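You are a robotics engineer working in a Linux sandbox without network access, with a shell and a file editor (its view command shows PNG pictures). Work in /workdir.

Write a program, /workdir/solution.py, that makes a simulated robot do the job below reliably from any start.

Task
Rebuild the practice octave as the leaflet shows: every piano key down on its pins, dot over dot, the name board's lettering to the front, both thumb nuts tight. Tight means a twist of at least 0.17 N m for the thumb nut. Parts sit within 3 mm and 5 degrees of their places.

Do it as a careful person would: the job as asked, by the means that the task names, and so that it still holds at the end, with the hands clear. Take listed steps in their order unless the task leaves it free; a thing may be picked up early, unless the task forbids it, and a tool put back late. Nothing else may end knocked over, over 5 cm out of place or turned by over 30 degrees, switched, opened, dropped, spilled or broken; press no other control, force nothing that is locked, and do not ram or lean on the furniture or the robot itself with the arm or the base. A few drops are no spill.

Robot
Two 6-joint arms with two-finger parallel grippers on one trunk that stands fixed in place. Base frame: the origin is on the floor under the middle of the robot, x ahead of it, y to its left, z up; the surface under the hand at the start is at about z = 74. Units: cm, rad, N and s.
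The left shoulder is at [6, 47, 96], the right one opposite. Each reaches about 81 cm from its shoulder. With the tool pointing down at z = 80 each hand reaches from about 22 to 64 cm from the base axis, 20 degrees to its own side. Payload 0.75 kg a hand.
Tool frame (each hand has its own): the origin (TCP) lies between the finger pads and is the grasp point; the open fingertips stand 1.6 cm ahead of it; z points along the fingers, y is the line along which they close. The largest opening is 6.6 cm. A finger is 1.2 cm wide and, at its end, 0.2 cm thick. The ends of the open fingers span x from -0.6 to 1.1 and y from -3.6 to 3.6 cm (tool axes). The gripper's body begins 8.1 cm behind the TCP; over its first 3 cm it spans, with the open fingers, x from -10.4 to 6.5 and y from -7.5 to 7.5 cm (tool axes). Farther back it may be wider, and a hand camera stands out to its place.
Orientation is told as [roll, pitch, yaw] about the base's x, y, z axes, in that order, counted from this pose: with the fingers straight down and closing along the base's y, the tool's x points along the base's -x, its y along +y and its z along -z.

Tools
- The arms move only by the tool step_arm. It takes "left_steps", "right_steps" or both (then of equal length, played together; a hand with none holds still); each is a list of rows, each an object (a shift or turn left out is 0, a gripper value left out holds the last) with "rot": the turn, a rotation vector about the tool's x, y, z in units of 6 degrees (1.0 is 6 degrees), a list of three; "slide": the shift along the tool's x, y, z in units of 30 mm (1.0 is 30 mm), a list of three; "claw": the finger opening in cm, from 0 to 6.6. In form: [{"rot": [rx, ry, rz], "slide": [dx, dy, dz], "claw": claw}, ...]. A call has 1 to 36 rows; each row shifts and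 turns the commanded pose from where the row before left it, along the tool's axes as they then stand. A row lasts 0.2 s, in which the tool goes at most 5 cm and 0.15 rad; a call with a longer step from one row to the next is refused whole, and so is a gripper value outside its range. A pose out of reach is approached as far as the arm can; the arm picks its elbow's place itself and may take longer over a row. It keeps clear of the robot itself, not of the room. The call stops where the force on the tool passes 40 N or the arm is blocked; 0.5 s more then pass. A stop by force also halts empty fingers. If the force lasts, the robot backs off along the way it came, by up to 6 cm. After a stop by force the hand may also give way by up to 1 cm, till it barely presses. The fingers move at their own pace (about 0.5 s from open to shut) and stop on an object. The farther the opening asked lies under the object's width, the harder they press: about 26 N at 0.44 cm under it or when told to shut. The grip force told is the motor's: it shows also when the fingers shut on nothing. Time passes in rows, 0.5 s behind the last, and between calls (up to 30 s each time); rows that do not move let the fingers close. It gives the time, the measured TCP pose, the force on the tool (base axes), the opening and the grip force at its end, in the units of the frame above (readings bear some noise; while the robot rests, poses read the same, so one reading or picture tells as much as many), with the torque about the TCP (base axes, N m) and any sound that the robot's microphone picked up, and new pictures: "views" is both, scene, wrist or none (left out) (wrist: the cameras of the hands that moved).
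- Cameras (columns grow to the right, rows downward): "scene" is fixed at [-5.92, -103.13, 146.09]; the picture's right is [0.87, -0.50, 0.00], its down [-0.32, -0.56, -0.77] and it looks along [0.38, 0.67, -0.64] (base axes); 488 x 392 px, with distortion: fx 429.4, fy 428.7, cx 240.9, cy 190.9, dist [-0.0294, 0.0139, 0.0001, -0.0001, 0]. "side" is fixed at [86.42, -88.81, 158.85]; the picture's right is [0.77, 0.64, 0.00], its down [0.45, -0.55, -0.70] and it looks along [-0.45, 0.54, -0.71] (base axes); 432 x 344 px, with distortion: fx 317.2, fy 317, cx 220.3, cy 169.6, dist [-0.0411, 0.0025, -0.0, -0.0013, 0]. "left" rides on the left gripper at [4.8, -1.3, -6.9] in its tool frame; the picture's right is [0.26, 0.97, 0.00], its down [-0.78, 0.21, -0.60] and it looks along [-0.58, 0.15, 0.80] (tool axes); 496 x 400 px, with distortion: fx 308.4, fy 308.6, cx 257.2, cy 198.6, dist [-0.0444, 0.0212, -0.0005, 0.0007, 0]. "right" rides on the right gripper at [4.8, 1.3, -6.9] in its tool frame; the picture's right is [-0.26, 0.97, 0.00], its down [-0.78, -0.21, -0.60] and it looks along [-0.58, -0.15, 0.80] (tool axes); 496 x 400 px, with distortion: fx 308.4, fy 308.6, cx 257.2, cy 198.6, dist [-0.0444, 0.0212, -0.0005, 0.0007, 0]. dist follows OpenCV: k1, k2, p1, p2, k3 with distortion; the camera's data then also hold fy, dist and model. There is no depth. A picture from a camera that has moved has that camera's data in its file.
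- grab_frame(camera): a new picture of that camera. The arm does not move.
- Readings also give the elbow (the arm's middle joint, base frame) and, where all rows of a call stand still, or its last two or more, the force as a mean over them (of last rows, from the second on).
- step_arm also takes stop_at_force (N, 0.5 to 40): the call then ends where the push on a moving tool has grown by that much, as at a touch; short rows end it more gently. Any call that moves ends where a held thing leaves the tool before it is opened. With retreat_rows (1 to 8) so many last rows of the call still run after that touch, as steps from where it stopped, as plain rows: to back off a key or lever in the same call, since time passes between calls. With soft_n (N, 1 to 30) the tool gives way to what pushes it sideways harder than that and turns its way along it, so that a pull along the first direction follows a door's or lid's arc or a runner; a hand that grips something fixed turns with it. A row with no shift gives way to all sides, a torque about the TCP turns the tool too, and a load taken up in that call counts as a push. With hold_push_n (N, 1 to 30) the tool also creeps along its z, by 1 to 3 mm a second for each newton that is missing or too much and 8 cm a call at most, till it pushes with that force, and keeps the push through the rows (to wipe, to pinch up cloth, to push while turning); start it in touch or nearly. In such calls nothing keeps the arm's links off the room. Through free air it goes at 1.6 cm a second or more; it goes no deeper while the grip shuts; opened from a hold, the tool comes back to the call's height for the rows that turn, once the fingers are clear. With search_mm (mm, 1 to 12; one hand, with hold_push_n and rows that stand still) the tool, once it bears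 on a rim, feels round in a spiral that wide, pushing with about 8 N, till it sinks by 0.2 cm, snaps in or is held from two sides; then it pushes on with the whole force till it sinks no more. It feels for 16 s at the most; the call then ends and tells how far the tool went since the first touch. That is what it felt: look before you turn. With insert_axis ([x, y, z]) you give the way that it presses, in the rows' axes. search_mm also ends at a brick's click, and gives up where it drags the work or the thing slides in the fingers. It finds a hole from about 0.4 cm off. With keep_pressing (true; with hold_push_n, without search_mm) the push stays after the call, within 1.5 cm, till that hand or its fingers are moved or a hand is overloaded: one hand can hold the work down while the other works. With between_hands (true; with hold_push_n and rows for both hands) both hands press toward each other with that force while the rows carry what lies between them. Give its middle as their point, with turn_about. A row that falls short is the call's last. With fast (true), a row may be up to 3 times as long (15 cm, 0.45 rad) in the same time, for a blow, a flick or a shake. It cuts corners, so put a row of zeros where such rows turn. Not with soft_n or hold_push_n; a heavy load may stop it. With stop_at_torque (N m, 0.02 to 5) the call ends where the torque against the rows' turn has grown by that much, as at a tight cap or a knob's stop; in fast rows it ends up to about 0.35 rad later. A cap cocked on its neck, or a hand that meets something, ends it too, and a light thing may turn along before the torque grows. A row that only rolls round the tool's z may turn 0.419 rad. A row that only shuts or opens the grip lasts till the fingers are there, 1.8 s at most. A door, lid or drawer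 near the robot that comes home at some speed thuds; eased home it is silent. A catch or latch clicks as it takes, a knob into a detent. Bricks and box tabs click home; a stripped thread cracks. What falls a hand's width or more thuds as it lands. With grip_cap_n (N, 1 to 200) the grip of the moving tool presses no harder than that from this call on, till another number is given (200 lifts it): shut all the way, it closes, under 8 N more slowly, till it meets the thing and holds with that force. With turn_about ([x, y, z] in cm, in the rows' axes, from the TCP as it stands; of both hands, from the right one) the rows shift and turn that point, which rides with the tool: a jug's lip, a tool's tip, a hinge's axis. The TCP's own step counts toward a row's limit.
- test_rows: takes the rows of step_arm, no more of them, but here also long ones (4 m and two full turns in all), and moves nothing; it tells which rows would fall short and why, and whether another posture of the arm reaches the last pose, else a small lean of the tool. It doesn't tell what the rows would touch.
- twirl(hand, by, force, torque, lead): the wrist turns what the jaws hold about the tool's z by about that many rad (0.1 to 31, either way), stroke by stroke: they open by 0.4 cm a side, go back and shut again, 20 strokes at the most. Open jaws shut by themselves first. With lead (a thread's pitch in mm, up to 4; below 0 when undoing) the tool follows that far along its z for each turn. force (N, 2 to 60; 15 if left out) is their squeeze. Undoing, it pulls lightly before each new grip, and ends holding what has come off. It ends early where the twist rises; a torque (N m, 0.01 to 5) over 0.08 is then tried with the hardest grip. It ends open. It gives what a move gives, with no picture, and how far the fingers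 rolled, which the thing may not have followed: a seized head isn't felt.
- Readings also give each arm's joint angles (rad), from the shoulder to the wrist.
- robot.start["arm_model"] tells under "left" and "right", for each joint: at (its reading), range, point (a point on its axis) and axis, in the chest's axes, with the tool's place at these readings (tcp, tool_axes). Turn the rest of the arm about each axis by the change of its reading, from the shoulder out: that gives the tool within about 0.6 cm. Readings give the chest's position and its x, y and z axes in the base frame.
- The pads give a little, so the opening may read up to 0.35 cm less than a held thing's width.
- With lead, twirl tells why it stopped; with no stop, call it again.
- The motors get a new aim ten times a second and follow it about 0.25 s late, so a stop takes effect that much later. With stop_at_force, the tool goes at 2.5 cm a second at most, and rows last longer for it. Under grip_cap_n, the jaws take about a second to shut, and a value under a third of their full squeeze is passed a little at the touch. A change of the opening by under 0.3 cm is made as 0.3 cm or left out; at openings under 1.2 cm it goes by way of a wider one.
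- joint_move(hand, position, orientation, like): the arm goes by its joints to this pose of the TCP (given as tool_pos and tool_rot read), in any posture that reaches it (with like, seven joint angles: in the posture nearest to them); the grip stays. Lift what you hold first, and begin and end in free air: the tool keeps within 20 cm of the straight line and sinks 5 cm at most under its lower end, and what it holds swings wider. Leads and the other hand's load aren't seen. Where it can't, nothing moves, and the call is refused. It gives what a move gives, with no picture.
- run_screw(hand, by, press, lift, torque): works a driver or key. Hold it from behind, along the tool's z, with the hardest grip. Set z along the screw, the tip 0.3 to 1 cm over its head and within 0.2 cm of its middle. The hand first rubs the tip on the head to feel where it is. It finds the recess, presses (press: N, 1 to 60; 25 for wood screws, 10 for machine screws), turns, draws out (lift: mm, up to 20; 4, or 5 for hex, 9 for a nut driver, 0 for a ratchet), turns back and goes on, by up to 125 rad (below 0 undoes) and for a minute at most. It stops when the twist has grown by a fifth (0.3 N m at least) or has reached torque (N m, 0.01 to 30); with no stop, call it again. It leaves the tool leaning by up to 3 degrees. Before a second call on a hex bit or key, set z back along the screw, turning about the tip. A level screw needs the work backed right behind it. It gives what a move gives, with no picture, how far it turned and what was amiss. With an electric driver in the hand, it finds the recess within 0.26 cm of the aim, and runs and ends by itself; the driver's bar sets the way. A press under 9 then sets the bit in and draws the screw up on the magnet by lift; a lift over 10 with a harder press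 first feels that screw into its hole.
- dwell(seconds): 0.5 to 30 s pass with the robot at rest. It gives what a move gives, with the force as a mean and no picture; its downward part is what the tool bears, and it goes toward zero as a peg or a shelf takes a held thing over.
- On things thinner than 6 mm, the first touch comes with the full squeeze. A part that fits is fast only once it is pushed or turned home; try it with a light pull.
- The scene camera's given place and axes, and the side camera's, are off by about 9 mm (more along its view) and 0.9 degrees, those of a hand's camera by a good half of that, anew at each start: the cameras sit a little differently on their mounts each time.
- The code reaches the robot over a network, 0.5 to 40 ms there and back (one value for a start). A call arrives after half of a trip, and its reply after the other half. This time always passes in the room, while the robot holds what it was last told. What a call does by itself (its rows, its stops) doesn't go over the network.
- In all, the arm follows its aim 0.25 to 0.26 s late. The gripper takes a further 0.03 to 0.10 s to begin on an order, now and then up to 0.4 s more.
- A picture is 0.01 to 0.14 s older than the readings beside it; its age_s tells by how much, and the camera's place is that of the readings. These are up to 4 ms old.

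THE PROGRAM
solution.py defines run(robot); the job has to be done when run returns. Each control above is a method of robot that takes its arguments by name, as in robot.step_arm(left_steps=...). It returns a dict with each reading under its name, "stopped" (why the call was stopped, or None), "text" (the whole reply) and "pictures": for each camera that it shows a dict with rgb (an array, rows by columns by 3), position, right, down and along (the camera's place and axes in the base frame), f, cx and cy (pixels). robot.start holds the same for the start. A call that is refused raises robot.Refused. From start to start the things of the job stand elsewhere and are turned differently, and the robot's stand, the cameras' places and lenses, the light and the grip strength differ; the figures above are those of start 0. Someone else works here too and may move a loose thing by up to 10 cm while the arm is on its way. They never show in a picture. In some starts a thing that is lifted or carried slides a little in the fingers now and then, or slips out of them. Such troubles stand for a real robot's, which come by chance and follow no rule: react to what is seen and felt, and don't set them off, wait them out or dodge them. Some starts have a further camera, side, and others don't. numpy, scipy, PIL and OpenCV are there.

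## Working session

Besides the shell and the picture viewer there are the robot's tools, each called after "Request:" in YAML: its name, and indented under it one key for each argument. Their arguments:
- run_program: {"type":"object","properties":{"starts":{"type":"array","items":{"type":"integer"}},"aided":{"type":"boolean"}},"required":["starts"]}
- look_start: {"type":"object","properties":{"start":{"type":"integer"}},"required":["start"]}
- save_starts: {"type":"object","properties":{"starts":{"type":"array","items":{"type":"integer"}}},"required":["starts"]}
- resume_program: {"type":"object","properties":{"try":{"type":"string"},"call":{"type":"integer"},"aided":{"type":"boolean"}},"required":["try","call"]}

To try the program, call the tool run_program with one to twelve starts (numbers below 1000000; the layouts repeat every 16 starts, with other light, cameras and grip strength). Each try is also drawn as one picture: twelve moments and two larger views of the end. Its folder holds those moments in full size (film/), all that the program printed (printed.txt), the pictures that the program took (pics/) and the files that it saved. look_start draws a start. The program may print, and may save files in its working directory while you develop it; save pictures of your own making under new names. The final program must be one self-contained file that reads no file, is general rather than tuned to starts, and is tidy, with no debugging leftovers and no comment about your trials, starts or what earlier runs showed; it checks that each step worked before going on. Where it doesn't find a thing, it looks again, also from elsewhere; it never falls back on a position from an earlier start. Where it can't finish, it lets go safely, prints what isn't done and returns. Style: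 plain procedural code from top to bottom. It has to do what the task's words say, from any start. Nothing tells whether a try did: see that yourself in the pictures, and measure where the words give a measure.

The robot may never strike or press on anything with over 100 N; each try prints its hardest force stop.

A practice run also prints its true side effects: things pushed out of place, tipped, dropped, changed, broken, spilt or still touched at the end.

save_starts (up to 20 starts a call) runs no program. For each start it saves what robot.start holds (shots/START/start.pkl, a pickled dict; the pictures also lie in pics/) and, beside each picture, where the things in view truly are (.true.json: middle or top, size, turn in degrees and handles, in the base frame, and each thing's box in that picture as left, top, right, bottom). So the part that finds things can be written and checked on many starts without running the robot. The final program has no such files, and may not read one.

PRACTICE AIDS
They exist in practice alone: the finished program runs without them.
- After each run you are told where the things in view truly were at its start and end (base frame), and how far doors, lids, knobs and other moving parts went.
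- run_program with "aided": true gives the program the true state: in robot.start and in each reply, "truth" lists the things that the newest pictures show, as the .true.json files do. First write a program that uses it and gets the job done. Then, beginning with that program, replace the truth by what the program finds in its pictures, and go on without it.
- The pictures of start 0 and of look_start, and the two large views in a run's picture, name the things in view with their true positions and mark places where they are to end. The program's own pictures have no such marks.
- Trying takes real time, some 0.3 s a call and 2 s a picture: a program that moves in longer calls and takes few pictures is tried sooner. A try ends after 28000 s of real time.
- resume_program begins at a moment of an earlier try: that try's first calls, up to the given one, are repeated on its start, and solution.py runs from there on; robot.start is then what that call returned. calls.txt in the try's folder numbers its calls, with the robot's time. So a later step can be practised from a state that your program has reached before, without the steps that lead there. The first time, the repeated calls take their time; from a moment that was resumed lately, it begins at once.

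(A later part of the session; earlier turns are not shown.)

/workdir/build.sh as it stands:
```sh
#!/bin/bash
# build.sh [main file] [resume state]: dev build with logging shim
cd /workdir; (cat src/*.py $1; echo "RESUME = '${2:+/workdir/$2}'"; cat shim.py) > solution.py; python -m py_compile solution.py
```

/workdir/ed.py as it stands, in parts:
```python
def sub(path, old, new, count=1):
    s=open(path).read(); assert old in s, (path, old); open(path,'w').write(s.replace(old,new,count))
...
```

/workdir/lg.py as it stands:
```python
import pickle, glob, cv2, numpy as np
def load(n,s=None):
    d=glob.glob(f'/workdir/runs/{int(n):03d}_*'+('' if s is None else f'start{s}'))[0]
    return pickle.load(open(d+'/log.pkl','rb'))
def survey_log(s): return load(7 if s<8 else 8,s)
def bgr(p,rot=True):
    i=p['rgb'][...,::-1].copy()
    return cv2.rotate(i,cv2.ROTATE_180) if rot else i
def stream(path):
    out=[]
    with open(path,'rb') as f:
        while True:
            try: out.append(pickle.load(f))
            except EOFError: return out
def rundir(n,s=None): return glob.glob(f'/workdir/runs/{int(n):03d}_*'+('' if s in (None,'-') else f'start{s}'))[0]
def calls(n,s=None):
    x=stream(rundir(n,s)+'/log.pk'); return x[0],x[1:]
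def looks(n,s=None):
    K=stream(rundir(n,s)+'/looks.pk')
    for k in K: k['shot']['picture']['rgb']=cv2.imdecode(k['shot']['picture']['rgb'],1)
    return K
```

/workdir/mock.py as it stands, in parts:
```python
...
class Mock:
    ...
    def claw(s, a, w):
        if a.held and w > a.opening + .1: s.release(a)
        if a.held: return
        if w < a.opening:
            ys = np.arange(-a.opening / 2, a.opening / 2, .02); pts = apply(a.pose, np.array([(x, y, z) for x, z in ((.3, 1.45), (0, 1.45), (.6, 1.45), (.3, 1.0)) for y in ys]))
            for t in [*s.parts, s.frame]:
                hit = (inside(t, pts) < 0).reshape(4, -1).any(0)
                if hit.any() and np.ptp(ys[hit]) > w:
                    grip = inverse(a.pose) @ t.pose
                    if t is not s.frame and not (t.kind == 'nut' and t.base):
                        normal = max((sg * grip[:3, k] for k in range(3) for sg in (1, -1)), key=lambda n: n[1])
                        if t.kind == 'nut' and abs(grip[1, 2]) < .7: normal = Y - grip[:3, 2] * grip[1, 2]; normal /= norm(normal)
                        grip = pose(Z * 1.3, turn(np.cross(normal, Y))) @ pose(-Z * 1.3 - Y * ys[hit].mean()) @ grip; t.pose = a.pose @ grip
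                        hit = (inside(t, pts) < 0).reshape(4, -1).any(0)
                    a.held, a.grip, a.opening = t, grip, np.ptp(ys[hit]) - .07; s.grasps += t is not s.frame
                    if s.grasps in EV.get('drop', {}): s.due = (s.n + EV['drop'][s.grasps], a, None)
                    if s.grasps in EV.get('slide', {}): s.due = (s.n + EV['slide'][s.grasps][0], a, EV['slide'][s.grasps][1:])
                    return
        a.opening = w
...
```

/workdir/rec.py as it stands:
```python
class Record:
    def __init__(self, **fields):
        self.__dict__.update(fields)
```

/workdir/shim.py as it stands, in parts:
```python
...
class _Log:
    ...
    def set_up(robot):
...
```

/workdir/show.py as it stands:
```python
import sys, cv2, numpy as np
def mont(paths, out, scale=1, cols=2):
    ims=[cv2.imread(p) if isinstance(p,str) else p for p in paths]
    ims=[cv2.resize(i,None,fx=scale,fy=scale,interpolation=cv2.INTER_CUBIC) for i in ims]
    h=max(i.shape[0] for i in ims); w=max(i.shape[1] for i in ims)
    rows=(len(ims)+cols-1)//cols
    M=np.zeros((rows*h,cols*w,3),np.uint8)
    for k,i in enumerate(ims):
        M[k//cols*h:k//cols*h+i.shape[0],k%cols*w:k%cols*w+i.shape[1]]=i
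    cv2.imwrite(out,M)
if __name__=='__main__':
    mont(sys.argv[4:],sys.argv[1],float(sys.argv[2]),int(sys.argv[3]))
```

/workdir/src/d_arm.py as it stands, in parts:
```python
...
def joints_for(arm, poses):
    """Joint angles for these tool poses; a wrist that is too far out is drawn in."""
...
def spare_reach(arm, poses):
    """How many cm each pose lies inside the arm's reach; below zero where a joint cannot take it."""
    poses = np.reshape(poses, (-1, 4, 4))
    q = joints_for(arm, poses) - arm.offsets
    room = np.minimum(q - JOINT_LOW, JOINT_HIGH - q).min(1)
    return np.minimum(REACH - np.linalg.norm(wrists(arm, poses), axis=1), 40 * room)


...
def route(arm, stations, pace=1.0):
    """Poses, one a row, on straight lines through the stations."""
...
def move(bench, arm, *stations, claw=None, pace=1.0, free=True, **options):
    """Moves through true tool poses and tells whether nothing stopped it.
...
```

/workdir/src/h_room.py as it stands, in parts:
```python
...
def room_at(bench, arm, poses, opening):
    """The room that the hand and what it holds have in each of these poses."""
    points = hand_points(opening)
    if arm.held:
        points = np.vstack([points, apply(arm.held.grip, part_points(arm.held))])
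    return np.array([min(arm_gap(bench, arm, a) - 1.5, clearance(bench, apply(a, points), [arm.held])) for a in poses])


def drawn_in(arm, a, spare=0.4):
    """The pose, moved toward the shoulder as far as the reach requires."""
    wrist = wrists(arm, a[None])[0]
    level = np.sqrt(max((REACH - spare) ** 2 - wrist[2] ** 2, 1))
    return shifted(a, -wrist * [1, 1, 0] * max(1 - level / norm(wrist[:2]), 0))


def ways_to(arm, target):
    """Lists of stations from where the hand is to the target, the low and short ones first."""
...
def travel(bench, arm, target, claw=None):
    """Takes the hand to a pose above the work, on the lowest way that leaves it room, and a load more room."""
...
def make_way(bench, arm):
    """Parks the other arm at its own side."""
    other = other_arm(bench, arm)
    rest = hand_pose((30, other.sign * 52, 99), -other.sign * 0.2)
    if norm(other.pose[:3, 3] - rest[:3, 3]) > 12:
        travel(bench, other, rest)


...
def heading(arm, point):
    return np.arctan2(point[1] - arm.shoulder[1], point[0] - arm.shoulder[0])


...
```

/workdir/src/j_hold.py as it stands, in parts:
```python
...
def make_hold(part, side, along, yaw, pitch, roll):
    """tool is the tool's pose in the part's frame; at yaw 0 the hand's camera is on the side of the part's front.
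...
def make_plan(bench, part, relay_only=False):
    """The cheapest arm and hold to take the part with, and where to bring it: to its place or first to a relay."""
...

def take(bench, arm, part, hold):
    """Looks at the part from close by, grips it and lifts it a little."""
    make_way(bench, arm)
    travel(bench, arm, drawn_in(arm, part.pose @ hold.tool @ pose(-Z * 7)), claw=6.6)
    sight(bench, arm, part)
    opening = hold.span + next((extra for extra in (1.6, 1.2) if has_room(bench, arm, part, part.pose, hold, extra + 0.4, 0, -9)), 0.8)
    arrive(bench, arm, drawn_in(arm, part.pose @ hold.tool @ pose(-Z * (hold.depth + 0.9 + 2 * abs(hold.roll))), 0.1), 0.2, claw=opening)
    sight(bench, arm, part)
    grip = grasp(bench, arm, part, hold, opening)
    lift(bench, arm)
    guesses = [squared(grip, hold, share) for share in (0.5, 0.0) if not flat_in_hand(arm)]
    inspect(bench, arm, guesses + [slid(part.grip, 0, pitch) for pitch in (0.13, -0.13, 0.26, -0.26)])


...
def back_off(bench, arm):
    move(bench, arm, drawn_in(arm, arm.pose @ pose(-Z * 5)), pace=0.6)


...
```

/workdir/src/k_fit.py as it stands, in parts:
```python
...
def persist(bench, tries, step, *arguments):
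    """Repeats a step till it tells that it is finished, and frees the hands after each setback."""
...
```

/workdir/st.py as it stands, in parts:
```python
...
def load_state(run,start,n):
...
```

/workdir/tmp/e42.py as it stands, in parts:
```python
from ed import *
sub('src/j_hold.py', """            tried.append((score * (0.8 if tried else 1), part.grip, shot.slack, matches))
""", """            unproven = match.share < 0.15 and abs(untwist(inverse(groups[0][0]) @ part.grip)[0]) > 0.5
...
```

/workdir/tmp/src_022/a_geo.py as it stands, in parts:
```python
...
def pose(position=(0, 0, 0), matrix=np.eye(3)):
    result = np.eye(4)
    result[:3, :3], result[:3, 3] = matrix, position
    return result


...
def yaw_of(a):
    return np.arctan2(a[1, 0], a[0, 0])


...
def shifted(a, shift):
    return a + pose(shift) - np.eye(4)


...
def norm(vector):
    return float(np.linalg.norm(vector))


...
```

```bash
cd /workdir; grep -n -i "cheek" src/b_parts.py; sed -n '/^def cheek_solids/,/^$/p' src/b_parts.py; cat t_far.py; python t_far.py "[1,5,6,14]"
```

```text
69:def cheek_solids():
105:    "cheek": handling(2.37, 1.05, (0.0, 2.0), (-1.5, 3.5, 4.8), (6.3, 1.5, 0.1, 0.45)),
187:    parts += [make_part("cheek block", "cheek", cheek_solids(), flat_pose(6.0, y, BOARD, 0)) for y in (SIDE_Y, -SIDE_Y)]
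def cheek_solids():
    profile = ((-5.95, SHADE), (5.95, SHADE), (5.95, 4.4), (-2.97, 4.4), (-5.95, 2.98))
    return [solid([(x, y, z) for x, z in profile for y in (-1.185, 1.185)], "mahogany")]

# far parts with random joint offsets: python t_far.py "layouts" n
from st import *
import dev, lg, re
for f in ('make_way','travel','sight','arrive','move'): setattr(dev,f,lambda *a,**k:None)
dev.lose=lambda p:None
N=[]
dev.note=lambda *a: N.append(a)
LAY=pickle.load(open('tmp/layouts.pkl','rb')); rng=np.random.default_rng(0)
SH={0:(1.5,0),1:(-2,-1),2:(-2,-1),3:(-1,-2),4:(-1.5,1),5:(-2.5,-1),6:(-2,-1),7:(-2.5,-1),8:(-1.5,-2),9:(-2.5,-1),10:(-1.5,-2),11:(0,0),12:(1.5,0),13:(-3,2),14:(-3.5,0),15:(2,0)}
for L in eval(sys.argv[1]):
    run,st=(19,32+L) if L<8 else (22,64+L)
    cps=sorted(int(re.search(r'state_(\d+)',f).group(1)) for f in glob.glob(lg.rundir(run,st)+'/state_*'))
    old=pickle.load(open(f'{lg.rundir(run,st)}/state_{[c for c in cps if c][0]}.pkl','rb'))
    bench=load_state(22,72,38); bench.backdrop=old['backdrop'].astype(float)
    for off,far in ((0,0),(-.01,.4)):
        for a in bench.arms: a.trim=np.eye(4); a.offsets=np.eye(6)[1]*off
        f,poses=LAY[L]; bench.frame.pose=bench.home=shifted(f,(*SH[L],0)); out=[]
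        for p,a in zip(bench.parts,poses): p.pose=shifted(a,X*far); p.base=None
        for k,p in enumerate(bench.parts):
            if k>=13:
                pl=None
                for _ in range(5):
                    pl=make_plan(bench,p)
                    ob=obstacles(bench,p,pl) if pl is None or pl.cost>8 else []
                    for o in ob:
                        q=make_plan(bench,o,True); out.append(f'aside {o.name} {q and q.relay is not None and untwist(q.relay)[[0,1,5]].round(1)}')
                        if q and q.relay is not None: o.pose=q.relay; break
                    if ob: continue
                    if pl: break
                    ok=draw_near(bench,p); out.append(f"draw{N[-1][3][:2].round(1)}{N[-1][4].round(1)}{ok}")
                    if not ok: break
                if pl is None: out.append(f'{p.kind[:2]}:NONE')
                else:
                    sp=spare_reach(pl.arm,p.pose@pl.hold.tool)[0]
                    if sp<1.5 or abs(pl.hold.roll)>.4: out.append(f"{p.kind[:2]}:{pl.arm.side[0]} r{pl.hold.roll} p{pl.hold.pitch} s{sp:.1f}")
            p.pose=bench.frame.pose@p.place; p.base=bench.frame
        print(L,off,' | '.join(out),flush=True)
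1 0 aside name board [36.   3.   3.1] | ch:l r-0.8 p0.3 s1.8 | draw[-5.  -3.2][2.5]True
1 -0.01 aside front strip [36.   3.   3.1] | aside name board [39.   0.   3.1] | ch:l r0.8 p-0.45 s1.0 | draw[-5.9 -3.8][1.5]True
5 0 ch:r r0.6 p0 s2.7 | na:l r-0.45 p0.15 s1.9
5 -0.01 ch:r r0.6 p0 s2.4 | na:l r-0.6 p0 s3.9
6 0 ch:r r-0.45 p0 s2.6
6 -0.01 ch:r r-0.45 p0 s2.2
14 0 ch:r r0.7 p0.15 s2.0
14 -0.01 ch:r r0.8 p0 s2.3 | aside name board [36.   3.   3.1] | st:l r-0.6 p0 s2.5
```

```bash
cd /workdir; grep -H -E "== cheek.* (-?0\.[0-9]+) (-?0\.[3-9][0-9]*) " runs/0*/notes.txt | cut -c1-140 | tail -30; cat src/d_arm.py | head -120
```

```text
runs/017_start17/notes.txt:[428 t=804] == cheek block left 7.8 -0.3 0.7 True
runs/017_start29/notes.txt:[538 t=930] == cheek block left 5.2 -0.6 0.3 True
runs/017_start30/notes.txt:[479 t=898] == cheek block right 7.33 0.15 0.7 True
runs/019_start38/notes.txt:[438 t=804] == cheek block right 4.66 0.3 0.3 True
runs/022_start72/notes.txt:[486 t=907] == cheek block right 4.94 -0.6 0.3 True
runs/022_start77/notes.txt:[451 t=832] == cheek block left 5.55 -0.6 0.3 True
runs/022_start78/notes.txt:[490 t=943] == cheek block right 7.58 -0.1 -0.7 True
runs/024_start81/notes.txt:[448 t=819] == cheek block left 10.86 0.45 -0.7 True
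runs/024_start81/notes.txt:[457 t=837] == cheek block left 13.74 -0.45 0.7 True
runs/024_start81/notes.txt:[466 t=854] == cheek block left 15.8 -0.2 0.8 True
runs/024_start81/notes.txt:[490 t=904] == cheek block left 15.89 0.3 -0.8 True
runs/024_start81/notes.txt:[491 t=907] == cheek block left 16.12 -0.3 0.8 True
runs/024_start81/notes.txt:[491 t=907] == cheek block left 16.29 0.3 -0.8 True
runs/024_start81/notes.txt:[491 t=907] == cheek block left 16.33 -0.45 0.8 True


# ---------------------------------------------------------------- the arms

UPPER_ARM, FOREARM, HAND, ELBOW_LEAN = 30.594, 30.0, 20.0, 0.1974
REACH = UPPER_ARM + FOREARM - 0.15
JOINT_LOW = np.array([-2.0, -1.2, 0.0, -2.2, 0.25, -3.0])
JOINT_HIGH = np.array([2.0, 1.185, 2.9, 2.2, 2.15, 3.0])
FRICTION = np.array([0.0026, 0.005, 0.0068, 0.0018, 0.0026, 0.0024])
TOUCH = 4.0  # N; friction alone shows less than this upward


def tool_poses(arm, q):
    """Tool poses for rows of six joint angles."""
    upper, fore = q[:, 1] + ELBOW_LEAN, q[:, 1] + q[:, 2]
    out = UPPER_ARM * np.sin(upper) + FOREARM * np.sin(fore)
    wrist = np.c_[out * np.cos(q[:, 0]), out * np.sin(q[:, 0]), UPPER_ARM * np.cos(upper) + FOREARM * np.cos(fore)]
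    poses = np.tile(np.eye(4), (len(q), 1, 1))
    poses[:, :3, :3] = (Rotation.from_euler("ZY", np.c_[q[:, 0], fore]) * Rotation.from_euler("ZYZ", q[:, 3:])).as_matrix()
    poses[:, :3, 3] = arm.shoulder + wrist + HAND * poses[:, :3, 2]
    return poses


def wrists(arm, poses):
    return poses[:, :3, 3] - HAND * poses[:, :3, 2] - arm.shoulder


def joints_for(arm, poses):
    """Joint angles for these tool poses; a wrist that is too far out is drawn in."""
    poses = np.reshape(poses, (-1, 4, 4))
    wrist = wrists(arm, poses)
    span = np.clip(np.linalg.norm(wrist, axis=1), 1.0, UPPER_ARM + FOREARM - 0.01)
    line = np.arctan2(np.hypot(wrist[:, 0], wrist[:, 1]), wrist[:, 2])
    upper = line - np.arccos((span ** 2 + UPPER_ARM ** 2 - FOREARM ** 2) / (2 * span * UPPER_ARM))
    fore = line + np.arccos((span ** 2 + FOREARM ** 2 - UPPER_ARM ** 2) / (2 * span * FOREARM))
    heading = np.arctan2(wrist[:, 1], wrist[:, 0])
    rest = Rotation.from_euler("ZY", np.c_[heading, fore]).inv().as_matrix() @ poses[:, :3, :3]
    return np.c_[heading, upper - ELBOW_LEAN, fore - upper + ELBOW_LEAN, np.arctan2(rest[:, 1, 2], rest[:, 0, 2]),
                 np.arccos(np.clip(rest[:, 2, 2], -1, 1)), np.arctan2(rest[:, 2, 1], -rest[:, 2, 0])]


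def spare_reach(arm, poses):
    """How many cm each pose lies inside the arm's reach; below zero where a joint cannot take it."""
    poses = np.reshape(poses, (-1, 4, 4))
    q = joints_for(arm, poses) - arm.offsets
    room = np.minimum(q - JOINT_LOW, JOINT_HIGH - q).min(1)
    return np.minimum(REACH - np.linalg.norm(wrists(arm, poses), axis=1), 40 * room)


def hand_pose(position, yaw=0.0, pitch=0.0, roll=0.0):
    return pose(position, Rotation.from_euler("xyz", [roll, pitch, yaw]).as_matrix() @ DOWN)


def lean_and_yaw(arm, a):
    """A tool pose as a lean from straight down and a yaw, the latter counted as the wrist is wound."""
    axis = np.cross(-Z, a[:3, 2])
    lean = axis / max(norm(axis), 1e-9) * np.arctan2(norm(axis), -a[2, 2])
    upright = turn(-lean) @ a[:3, :3] @ DOWN
    q = joints_for(arm, a)[0]
    wound = q[0] - q[5] - q[3] * np.cos(q[4])
    return lean, wound + (np.arctan2(upright[1, 0], upright[0, 0]) - wound + np.pi) % (2 * np.pi) - np.pi


def route(arm, stations, pace=1.0):
    """Poses, one a row, on straight lines through the stations."""
    poses = []
    for a, b in zip(stations, stations[1:]):
        (lean, yaw), (next_lean, next_yaw) = lean_and_yaw(arm, a), lean_and_yaw(arm, b)
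        angle = np.hypot(norm(next_lean - lean), next_yaw - yaw)
        count = int(max(norm(b[:3, 3] - a[:3, 3]) / 3.6, angle / 0.115) / pace) + 1
        for share in np.arange(1, count + 1) / count:
            matrix = turn(lean + share * (next_lean - lean)) @ turn(Z * (yaw + share * (next_yaw - yaw))) @ DOWN
            poses.append(pose(a[:3, 3] + share * (b[:3, 3] - a[:3, 3]), matrix))
    return np.array(poses)


def sag(q):
    """How far the arm's own weight draws each joint past its aim."""
    fore = q[:, 1] + q[:, 2]
    hand = np.sin(fore) * np.cos(q[:, 4]) + np.cos(fore) * np.sin(q[:, 4]) * np.cos(q[:, 3])
    levers = np.c_[np.sin(q[:, 1] + ELBOW_LEAN), np.sin(fore), hand]
    return levers @ np.array([[0, 0.0163, 0, 0, 0, 0], [0, 0.0149, 0.0063, 0, 0, 0], [0, 0.0044, 0.0065, 0, 0, 0]])


def make_arm(reply, side):
    """offsets are the errors of the joints' readings; trim is what the last picture added to them."""
    shoulder = np.add(reply["chest position"], reply["arm_model"][side]["point"][1])
    return Record(side=side, sign=1 if side == "left" else -1, shoulder=shoulder, offsets=np.zeros(6), trim=np.eye(4),
                  aim=None, mount=None, held=None, hold=None, sweeps=0)


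def other_arm(bench, arm):
    return bench.arms[bench.arms[0] is arm]


def read_arms(bench, reply):
    """Takes in the readings of a reply; arm.pose is where the tool truly is, as far as is known."""
    bench.reply = reply
    for arm in bench.arms:
        roll, pitch, yaw = reply[arm.side + "_tool_rot"]
        arm.read = hand_pose(reply[arm.side + "_tool_pos"], yaw, pitch, roll)
        arm.joints = joints_for(arm, arm.read)[0]
        arm.pose = arm.trim @ tool_poses(arm, arm.joints[None] + arm.offsets)[0]
        arm.opening = max(reply[arm.side + "_grip_width"], 0.0)
        if arm.aim is None:
            arm.aim = tool_poses(arm, arm.joints - sag(arm.joints[None]))[0]
        if arm.held:
            arm.held.pose = arm.pose @ arm.held.grip


def rows_to(arm, aims):
    """Rows that take the commanded pose through the aims."""
    rows = []
    for aim in aims:
        whole = untwist(inverse(arm.aim) @ aim)
        for left in range(int(max(norm(whole[:3]) / 4.9, norm(whole[3:]) / 0.147)) + 1, 0, -1):
            step = untwist(inverse(arm.aim) @ aim) / left
            rows.append({"slide": (step[:3] / 3).tolist(), "rot": (step[3:] / np.radians(6)).tolist()})
            arm.aim = arm.aim @ twist(step)
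    return rows
```

```bash
cd /workdir; cat > tmp/t20.py <<'EOF'
from st import *
import dev
LAY=pickle.load(open('tmp/layouts.pkl','rb'))
bench=load_state(22,72,38)
for a in bench.arms: a.trim=np.eye(4); a.offsets=np.zeros(6)
for L in (1,14,5,6,13):
    f,poses=LAY[L]
    for k in (13,14):
        p=bench.parts[k]; a=poses[k]
        if a[0,3]<57: continue
        print(L,k,a[:2,3].round(1),round(yaw_of(a),2),[ (arm.side,round(norm((a[:3,3]-arm.shoulder)[:2]),1),round(heading(arm,a[:3,3]),2)) for arm in bench.arms])
        if L not in (1,14): continue
        for arm in bench.arms:
            for along in (-4.8,-3.5,-1.5,0,2,3.5,4.8):
                best=[]
                for pitch in (0,.15,.3,.45,.6,.75,.9):
                    m=None
                    for roll in np.arange(0,1,.05):
                        hs=[make_hold(p,0,along,y,sp*pitch,sr*roll) for y in (0,np.pi) for sp in (1,-1) for sr in (1,-1)]
                        s=spare_reach(arm,np.array([a@h.tool for h in hs]))
                        if s.max()>1.2: m=roll; break
                    best.append('  - ' if m is None else f'{m:.2f}')
                if any(b!='  - ' for b in best): print('   ',arm.side,along,best)
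    if L in (1,14): print([ (q.name,b[:2,3].round(1),round(yaw_of(b),2)) for q,b in zip(bench.parts[13:],poses[13:])])
EOF
python - < tmp/t20.py; sed -n '/^def section/,/^$/p;/^def handling/,/^KINDS/p' src/b_parts.py
```

```text
1 13 [67.2  6.2] -1.86 [('right', 81.1, np.float64(0.72)), ('left', 73.6, np.float64(-0.59))]
    left -4.8 ['0.80', '0.75', '0.70', '0.70', '0.70', '0.75', '0.85']
    left -3.5 ['0.85', '0.75', '0.75', '0.70', '0.75', '0.80', '0.90']
    left -1.5 ['  - ', '0.85', '0.80', '0.75', '0.75', '0.80', '  - ']
1 14 [ 58. -29.] -1.89 [('right', 55.0, np.float64(0.33)), ('left', 92.1, np.float64(-0.97))]
    right -4.8 ['0.00', '0.00', '0.00', '0.00', '0.00', '0.00', '0.00']
    right -3.5 ['0.00', '0.00', '0.00', '0.00', '0.00', '0.00', '0.00']
    right -1.5 ['0.00', '0.00', '0.00', '0.00', '0.00', '0.00', '0.00']
    right 0 ['0.00', '0.00', '0.00', '0.00', '0.00', '0.00', '0.00']
    right 2 ['0.00', '0.00', '0.00', '0.00', '0.00', '0.00', '0.00']
    right 3.5 ['0.00', '0.00', '0.00', '0.00', '0.00', '0.00', '0.00']
    right 4.8 ['0.00', '0.00', '0.00', '0.00', '0.00', '0.00', '0.00']
[('cheek block', array([67.2,  6.2]), np.float64(-1.86)), ('cheek block', array([ 58., -29.]), np.float64(-1.89)), ('front strip', array([55.7, 16.7]), np.float64(-1.59)), ('name board', array([59.6, 20.4]), np.float64(1.62)), ('rail', array([ 66.1, -16. ]), np.float64(-1.4)), ('thumb nut', array([ 54. , -39.2]), np.float64(-1.49)), ('thumb nut', array([ 56. , -45.3]), np.float64(-0.06))]
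14 13 [62.1 -4.7] -3.0 [('right', 70.2, np.float64(0.65)), ('left', 76.3, np.float64(-0.74))]
    right -3.5 ['  - ', '  - ', '  - ', '  - ', '  - ', '0.25', '0.15']
    right -1.5 ['  - ', '  - ', '  - ', '  - ', '0.25', '0.05', '0.00']
    right 0 ['  - ', '  - ', '  - ', '0.35', '0.10', '0.00', '0.00']
    right 2 ['  - ', '  - ', '0.45', '0.10', '0.00', '0.00', '0.00']
    right 3.5 ['  - ', '  - ', '0.25', '0.00', '0.00', '0.00', '0.00']
    right 4.8 ['  - ', '0.45', '0.15', '0.00', '0.00', '0.00', '0.00']
    left 4.8 ['  - ', '  - ', '  - ', '  - ', '0.60', '0.55', '0.55']
14 14 [ 78.4 -42.1] -1.75 [('right', 72.6, np.float64(0.07)), ('left', 114.9, np.float64(-0.89))]
    right -3.5 ['  - ', '  - ', '  - ', '  - ', '  - ', '0.85', '  - ']
    right -1.5 ['0.90', '0.80', '0.75', '0.75', '0.75', '0.80', '  - ']
    right 0 ['0.85', '0.75', '0.75', '0.70', '0.75', '0.80', '0.90']
    right 2 ['0.75', '0.70', '0.70', '0.70', '0.70', '0.75', '0.85']
    right 3.5 ['0.75', '0.70', '0.65', '0.65', '0.70', '0.75', '0.85']
    right 4.8 ['0.70', '0.65', '0.65', '0.65', '0.70', '0.75', '0.85']
[('cheek block', array([62.1, -4.7]), np.float64(-3.0)), ('cheek block', array([ 78.4, -42.1]), np.float64(-1.75)), ('front strip', array([68.2, 12.5]), np.float64(1.6)), ('name board', array([62.2,  9.9]), np.float64(1.49)), ('rail', array([ 56. , -44.1]), np.float64(-1.53)), ('thumb nut', array([ 61.6, -46.3]), np.float64(-0.07)), ('thumb nut', array([ 62.5, -26.8]), np.float64(-0.08))]
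5 13 [ 63.5 -21. ] 2.41 [('right', 63.1, np.float64(0.42)), ('left', 89.1, np.float64(-0.87))]
5 14 [62.5 -6.4] -1.06 [('right', 69.6, np.float64(0.62)), ('left', 77.8, np.float64(-0.76))]
6 13 [ 66.8 -52.6] 0.16 [('right', 61.1, np.float64(-0.09)), ('left', 116.7, np.float64(-1.02))]
6 14 [ 61.7 -10.2] 1.94 [('right', 66.8, np.float64(0.58)), ('left', 79.8, np.float64(-0.8))]
13 13 [67.3 -7.6] 0.43 [('right', 72.9, np.float64(0.57)), ('left', 82.1, np.float64(-0.73))]
13 14 [70.2 14.3] -1.35 [('right', 88.8, np.float64(0.76)), ('left', 72.0, np.float64(-0.47))]
def handling(width, depth, grips, spare_grips, heights):
    """How a kind of part is handled.

    It is held so deep, for its fitting at one of the grips along it. Over its place it clears the frame at the
    first height, clears its pins at the second and is let go at the third, or higher by no more than the fourth.
    """
    return dict(zip(("clear", "entry", "drop", "leeway"), heights), width=width, depth=depth, grips=grips, spare_grips=spare_grips)


KEYS, BARS = ("white", "wide", "black"), ("strip", "name", "rail")
KINDS = {
def section(part, along):
    """The middle, the width and the height of a part at a place along it."""
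    corners = part.form.corners
    corners = corners[(corners[..., 0].min(1) < along) & (corners[..., 0].max(1) > along)]
    low, high = corners.min((0, 1)), corners.max((0, 1))
    return (along, (low[1] + high[1]) / 2, high[2] / 2), high[1] - low[1], high[2]
```

```bash
cd /workdir; ls runs/900_start101 | tr '\n' ' '; cat st.py; cat > tmp/t21.py <<'EOF'
from st import *
import dev
bench=load_state(900,101,449)
p=bench.parts[13]
pl=make_plan(bench,p); arm=pl.arm; print(pl.hold.pitch,pl.hold.roll,pl.hold.tool[:3,3],pl.cost)
target=drawn_in(arm,p.pose@pl.hold.tool@pose(-Z*7))
print('now',arm.pose[:3,3],joints_for(arm,arm.pose),'target',target[:3,3],joints_for(arm,target),spare_reach(arm,target))
for n,stations in enumerate(ways_to(arm,target)):
    if n>6: break
    path=route(arm,[arm.pose,*stations],.5); s=spare_reach(arm,path); k=s.argmin()
    print(n,len(path),s.min().round(2),k,path[k][:3,3],joints_for(arm,path[k]),room_at(bench,arm,path,6.6).min())
EOF
python - < tmp/t21.py
```

```text
log.pk looks.pk notes.txt state_0.pkl state_116.pkl state_139.pkl state_161.pkl state_177.pkl state_201.pkl state_224.pkl state_240.pkl state_264.pkl state_286.pkl state_302.pkl state_322.pkl state_338.pkl state_358.pkl state_374.pkl state_38.pkl state_394.pkl state_413.pkl state_432.pkl state_449.pkl state_450.pkl state_457.pkl state_483.pkl state_484.pkl state_54.pkl state_76.pkl state_92.pkl # bench from a checkpoint: load_state(run,start,n)
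from dev import *
import dev, lg
def load_state(run,start,n):
    state=pickle.load(open(f'{lg.rundir(run,start)}/state_{n}.pkl','rb')); s,L=lg.calls(run,start)
    bench=Record(robot=None,arms=[Record(**a,held=None) for a in state['arms']],parts=make_parts(),frame=make_part("frame","fixed",frame_solids()),platform=make_platform(),backdrop=state['backdrop'].astype(float),worktop=state.get('worktop',np.ones(state['backdrop'].shape,np.uint8)),doubt=None,least_match=.15,upset=False,home=state['home'])
    bench.things=[bench.frame,bench.platform,*bench.parts]
    for t,d in zip(bench.things,state['things']):
        d.pop('place'); t.base=bench.frame if d.pop('fitted') else None; vars(t).update(d)
    for a,k in zip(bench.arms,state['held']):
        if k is not None: a.held=bench.things[k]; a.held.holder=a
    read_arms(bench,([e['r'] for e in L if e['n']==n] or [s])[0]); return bench
def load_shots(bench,run,start,lo,hi):
    out=[]
    for k in lg.looks(run,start):
        if lo<=k['n']<=hi:
            s=Record(**k['shot']); s.arm=[a for a in bench.arms if a.side==k['shot']['arm']['side']][0]; s.fingers=finger_mask(s.opening); s.slack=np.zeros(6); out.append(s)
    return out
def show_shots(bench,shots,scale=.9,cols=4,extra=()):
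    ims=[]
    for s in shots:
        im=shot_overlay(s,bench.things+list(extra),2); cv2.putText(im,str(getattr(s,'n','')),(5,35),0,1.2,(0,255,255),2); ims.append(im)
    mont(ims,'/workdir/tmp/a.png',scale/2,cols)
0.3 -0.8 [-2.192 -0.941  3.489] 9.320384118457518
now [34.683  3.011 82.592] [[-1.042  0.694  1.32   0.149  1.054  2.032]] target [62.526 11.349 82.148] [[-0.56   0.848  1.282 -0.044  0.17  -1.928]] [-3.]
0 81 -3.0 80 [62.526 11.349 82.148] [[-0.56   0.848  1.282 -0.044  0.17  -1.928]] 2.2793819515560245
1 84 -3.0 83 [62.526 11.349 82.148] [[-0.56   0.848  1.282 -0.044  0.17  -1.928]] 2.9966663622475975
2 87 -3.0 86 [62.526 11.349 82.148] [[-0.56   0.848  1.282 -0.044  0.17  -1.928]] 2.9966663622475975
3 91 -3.0 90 [62.526 11.349 82.148] [[-0.56   0.848  1.282 -0.044  0.17  -1.928]] 2.9966663622475975
4 95 -3.0 94 [62.526 11.349 82.148] [[-0.56   0.848  1.282 -0.044  0.17  -1.928]] 2.9966663622475975
5 94 -3.0 93 [62.526 11.349 82.148] [[-0.56   0.848  1.282 -0.044  0.17  -1.928]] 2.9966663622475975
6 102 -3.0 101 [62.526 11.349 82.148] [[-0.56   0.848  1.282 -0.044  0.17  -1.928]] 2.9966663622475975
```

```bash
cd /workdir; cat > tmp/t21.py <<'EOF'
from st import *
import dev
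bench=load_state(900,101,449)
p=bench.parts[13]; arm=bench.arms[1]
for along,pitch,roll in ((-1.5,.3,-.8),(-2.5,.3,-.8),(-2.5,.15,-.8),(-2.5,.45,-.7),(-2.5,.3,-.75),(-3.5,.3,-.7)):
    h=max((make_hold(p,0,along,y,pitch,roll) for y in (0,np.pi)),key=lambda h:spare_reach(arm,p.pose@h.tool)[0]); tool=p.pose@h.tool
    print(along,pitch,roll,'grip',tool[:3,3],joints_for(arm,tool)[0],spare_reach(arm,tool),h.depth,h.span)
    for back,share in ((4.7,0),(7,0),(7,.3),(7,.6)):
        a=drawn_in(arm,shifted(tool@pose(-Z*back*(1-share)),Z*back*share)); print('    ',back,share,a[:3,3],joints_for(arm,a)[0],spare_reach(arm,a))
EOF
python - < tmp/t21.py; sed -n 120,200p src/d_arm.py
```

```text
-1.5 0.3 -0.8 grip [66.924  8.528 77.489] [-0.561  1.14   0.853 -0.022  0.306 -1.951] [1.432] 2.1317919173354642 4.055710543618963
     4.7 0 [63.971 10.422 80.617] [-0.561  0.934  1.164 -0.036  0.201 -1.937] [-1.736]
     7 0 [62.526 11.349 82.148] [-0.56   0.848  1.282 -0.044  0.17  -1.928] [-3.]
     7 0.3 [63.846 10.502 82.85 ] [-0.561  0.886  1.177 -0.03   0.236 -1.942] [-0.343]
     7 0.6 [65.165  9.656 83.552] [-0.561  0.931  1.06  -0.023  0.308 -1.95 ] [2.529]
-2.5 0.3 -0.8 grip [67.21   9.486 77.489] [-0.544  1.128  0.879 -0.067  0.293 -1.897] [1.929] 2.1317919173354642 4.055710543618963
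     4.7 0 [64.258 11.38  80.617] [-0.543  0.926  1.182 -0.108  0.193 -1.854] [-2.066]
     7 0 [62.813 12.307 82.148] [-0.542  0.84   1.298 -0.132  0.163 -1.829] [-3.277]
     7 0.3 [64.132 11.46  82.85 ] [-0.543  0.877  1.195 -0.091  0.228 -1.87 ] [-0.667]
     7 0.6 [65.452 10.614 83.552] [-0.543  0.921  1.08  -0.068  0.298 -1.895] [2.153]
-2.5 0.15 -0.8 grip [67.171  9.302 77.535] [-0.582  1.147  0.821  0.288  0.383 -2.148] [1.169] 2.1902247470105602 4.097627689894887
     4.7 0 [64.081 10.737 80.772] [-0.591  0.939  1.129  0.405  0.29  -2.276] [1.824]
     7 0 [62.569 11.44  82.357] [-0.596  0.853  1.245  0.459  0.265 -2.335] [0.831]
     7 0.3 [63.949 10.798 83.01 ] [-0.591  0.892  1.141  0.364  0.323 -2.233] [3.148]
     7 0.6 [65.33  10.157 83.663] [-0.587  0.939  1.024  0.294  0.389 -2.157] [4.951]
-2.5 0.45 -0.7 grip [67.384  9.648 77.639] [-0.492  1.161  0.787 -0.476  0.446 -1.586] [0.592] 1.9260137863555076 3.696449361750281
     4.7 0 [64.932 12.014 80.876] [-0.475  0.952  1.099 -0.626  0.365 -1.416] [4.833]
     7 0 [63.732 13.172 82.46 ] [-0.466  0.866  1.214 -0.686  0.347 -1.346] [4.103]
     7 0.3 [64.827 12.114 83.114] [-0.474  0.906  1.11  -0.577  0.395 -1.468] [6.017]
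     7 0.6 [65.923 11.057 83.768] [-0.482  0.953  0.993 -0.487  0.452 -1.57 ] [4.58]
-2.5 0.3 -0.75 grip [67.279  9.479 77.605] [-0.537  1.145  0.813 -0.114  0.389 -1.848] [1.214] 2.056791917335464 3.888581234510627
     4.7 0 [64.502 11.371 80.891] [-0.534  0.937  1.122 -0.162  0.29  -1.797] [1.819]
     7 0 [63.142 12.297 82.498] [-0.532  0.85   1.238 -0.184  0.262 -1.772] [0.704]
     7 0.3 [64.383 11.452 83.131] [-0.533  0.89   1.133 -0.145  0.326 -1.814] [3.243]
     7 0.6 [65.625 10.606 83.763] [-0.535  0.938  1.015 -0.117  0.395 -1.845] [4.843]
-3.5 0.3 -0.7 grip [67.632 10.428 77.716] [-0.514  1.158  0.761 -0.17   0.48  -1.784] [0.722] 1.981791917335464 3.732382620288629
     4.7 0 [65.036 12.314 81.15 ] [-0.507  0.946  1.072 -0.221  0.385 -1.724] [5.546]
     7 0 [63.766 13.237 82.83 ] [-0.504  0.858  1.185 -0.243  0.361 -1.699] [4.639]
     7 0.3 [64.926 12.395 83.396] [-0.507  0.901  1.079 -0.204  0.421 -1.743] [5.646]
     7 0.6 [66.086 11.552 83.961] [-0.51   0.951  0.96  -0.172  0.489 -1.779] [4.201]
    return rows


def play(bench, arm, rows, **options):
    """Plays rows; tells whether they ran to their end."""
    for first in range(0, len(rows), 36):
        try:
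            read_arms(bench, bench.robot.step_arm(**{arm.side + "_steps": rows[first:first + 36]}, **options))
        except bench.robot.Refused as refusal:
            arm.aim = arm.read
            raise Setback(f"the robot refused a move: {refusal}")
        if bench.reply["stopped"]:
            arm.aim = arm.read
        check_grips(bench)
        if bench.reply["stopped"]:
            return False
    return True


def check_grips(bench):
    for arm in bench.arms:
        part = arm.held
        if part and arm.opening < 0.45 * part.width:
            arm.held = part.holder = None
            lose(part)
            raise Setback(f"the {part.name} slipped out of the hand")


def bearing(bench, arm):
    """How hard the hand bears down on something."""
    return bench.reply[arm.side + "_contact_force"][2]


def move(bench, arm, *stations, claw=None, pace=1.0, free=True, **options):
    """Moves through true tool poses and tells whether nothing stopped it.

    Each joint is led by its sag and its friction, and the latter is taken back at the end. After a move
    through free air, what is left of the error corrects the idea of where the commanded pose lies.
    """
    path = inverse(arm.trim) @ np.array([arm.pose, *route(arm, [arm.pose, *stations], pace)])
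    q = joints_for(arm, path) - arm.offsets
    droop = sag(q[1:])
    friction = FRICTION + 0.63 * np.abs(droop) * (np.arange(6) == 1)
    led = q[1:] - droop + friction * np.clip(np.diff(q, axis=0) / 0.001, -1, 1)
    rows = rows_to(arm, tool_poses(arm, np.vstack([led, led[-1], led[-1], q[-1] - droop[-1]])))
    if claw is not None:
        rows[0]["claw"] = claw
    ended = play(bench, arm, rows, **options)
    if ended and free and bearing(bench, arm) < TOUCH:
        error = gap(tool_poses(arm, q[-1:])[0], arm.read)
        size = np.abs(error / np.repeat([0.2, 0.006], 3)).max()
        arm.aim = nudged(arm.aim, error * (1 - 0.7 / max(size, 1)))
    return ended


def arrive(bench, arm, target, within=0.08, **options):
    """Moves to a pose in free air, and again till it is met; tells how far off it stays."""
    touches = 0
    for _ in range(4):
        ended = move(bench, arm, target, **options)
        touches += max(bearing(bench, arm) // TOUCH, 0)
        if not ended or touches > 1:
            raise Setback("the hand met something")
        error = gap(target, arm.pose)
        miss = max(norm(error[:2]), abs(error[2]) / 2.2, 12 * norm(error[3:]))
        if miss < within:
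            break
    return miss


def set_fingers(bench, arm, opening):
    play(bench, arm, [{"claw": float(np.clip(opening, 0, 6.6))}])
```

```bash
cd /workdir; cat > tmp/e43.py <<'EOF'
from ed import *
sub('src/b_parts.py', '(-1.5, 3.5, 4.8)', '(-1.5, -2.7, 3.5, 4.8)')
sub('src/j_hold.py', '''def take(bench, arm, part, hold):
    """Looks at the part from close by, grips it and lifts it a little."""
    make_way(bench, arm)
    travel(bench, arm, drawn_in(arm, part.pose @ hold.tool @ pose(-Z * 7)), claw=6.6)
''', '''def stand_off(arm, tool, distance):
    """The tool's pose drawn back along the fingers; partly upward where the wrist would come too near straight."""
    poses = [drawn_in(arm, shifted(tool @ pose(-Z * (distance - up)), Z * up)) for up in distance * np.array([0, 0.3, 0.6])]
    return next((a for a in poses if spare_reach(arm, a)[0] > 0), poses[0])


def take(bench, arm, part, hold):
    """Looks at the part from close by, grips it and lifts it a little."""
    make_way(bench, arm)
    travel(bench, arm, stand_off(arm, part.pose @ hold.tool, 7), claw=6.6)
''')
sub('src/j_hold.py', "    move(bench, arm, drawn_in(arm, arm.pose @ pose(-Z * 5)), pace=0.6)", "    move(bench, arm, drawn_in(arm, arm.pose @ pose(-Z * 5)), pace=0.6)")
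sub('mock.py', "key=lambda n: n[1])\n", "key=lambda n: n[1] + .2 * abs(n @ grip[:3, 1]) * (t.kind == 'cheek' and t.pose[2, 2] > .9))\n")
EOF
python - < tmp/e43.py; cat main_name.py; cat > main_cheek.py <<'EOF'


def run(robot):
    bench = set_up(robot)
    if persist(bench, 3, survey):
        persist(bench, 2, complete_survey)
        persist(bench, 3, bring_frame_near)
        for part in bench.parts[13:15]:
            persist(bench, 12, advance, part)
    persist(bench, 3, park)
    print([part.name for part in bench.parts if part.done])
EOF
./build.sh main_cheek.py; python t_far.py "[1,14]"; time bash mk.sh "1 101" "14 102"; ./nt.sh 900 101 30 200 "==|SETB|gripped|set down"; ./nt.sh 900 102 30 200 "==|SETB|gripped|set down"
```

```text
def run(robot):
    bench = set_up(robot)
    if not RESUME:
        if not persist(bench, 3, survey): return
        persist(bench, 2, complete_survey)
    persist(bench, 3, bring_frame_near)
    part = bench.parts[16]
    for k in range(4):
        ok = persist(bench, 4, advance, part)
        print(k, ok)
        if not ok: break
        if k < 3: part.base, part.done = None, False
    free_hands(bench)
    for a in bench.arms: make_way(bench, a)
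1 0 ch:l r-0.7 p0.45 s1.0 | draw[-5.  -3.2][2.5]True
1 -0.01 aside name board [36.   3.   3.1] | ch:l r-0.8 p0.3 s1.3 | draw[-5.9 -3.8][1.5]True
14 0 ch:r r0.7 p0.15 s2.0
14 -0.01 ch:r r0.8 p0 s2.3 | aside name board [36.   3.   3.1] | st:l r-0.6 p0 s2.5
== 1 101: ['cheek block', 'cheek block']
mock: placed 2 nuts [None, None] calls 117 real 44
== 14 102: ['cheek block', 'cheek block']
mock: placed 2 nuts [None, None] calls 129 real 47
[44] gripped 0.81 [0.006 -0.014 -0.011 0. 0.001 -0.]
[54] == cheek block left 10.39 0.45 -0.7 True
[61] gripped 2.31 [-0.005 0.006 -0.014 0.001 0. 0.]
[68] set down [0.057 0.022 0.027 0. -0.002 0.] 0.0
[70] == cheek block left 0.0 0 0 False
[76] gripped 2.27 [0.003 -0.046 -0.003 0. 0. -0.001]
[93] == cheek block right 0.0 0 0 False
[100] gripped 2.27 [0.006 0.012 -0.004 -0. 0. 0.]
[44] gripped 0.81 [-0.002 0.01 -0.004 0.001 -0. -0.]
[54] == cheek block right 3.15 -0.75 0 True
[60] gripped 2.29 [-0.005 0.002 -0.018 0. -0. 0.]
[67] set down [-0.004 0.007 0.007 -0. 0. 0.] 0.0
[69] == cheek block right 0.0 0 0 False
[75] gripped 2.27 [0.022 -0.03 0.009 0.001 -0. -0.001]
[91] == cheek block right 8.18 0.15 0.7 True
[97] gripped 2.31 [-0.003 -0.017 -0.01 0. 0. -0.]
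[104] set down [0.005 0.017 0.009 0.001 0. 0.] 0.0
[106] == cheek block right 0.0 0 0 False
[112] gripped 2.27 [0.013 0.017 0.007 0.001 -0. 0.001]
real	0m48.259s
user	1m31.595s
sys	0m0.652s
```

```bash
cd /workdir; ./build.sh main_cheek.py; grep -n "stand_off" solution.py; ls runs | tail -5
```

```text
1876:def stand_off(arm, tool, distance):
1885:    travel(bench, arm, stand_off(arm, part.pose @ hold.tool, 7), claw=6.6)
900_start2
900_start3
900_start4
900_start5
900_start6
```

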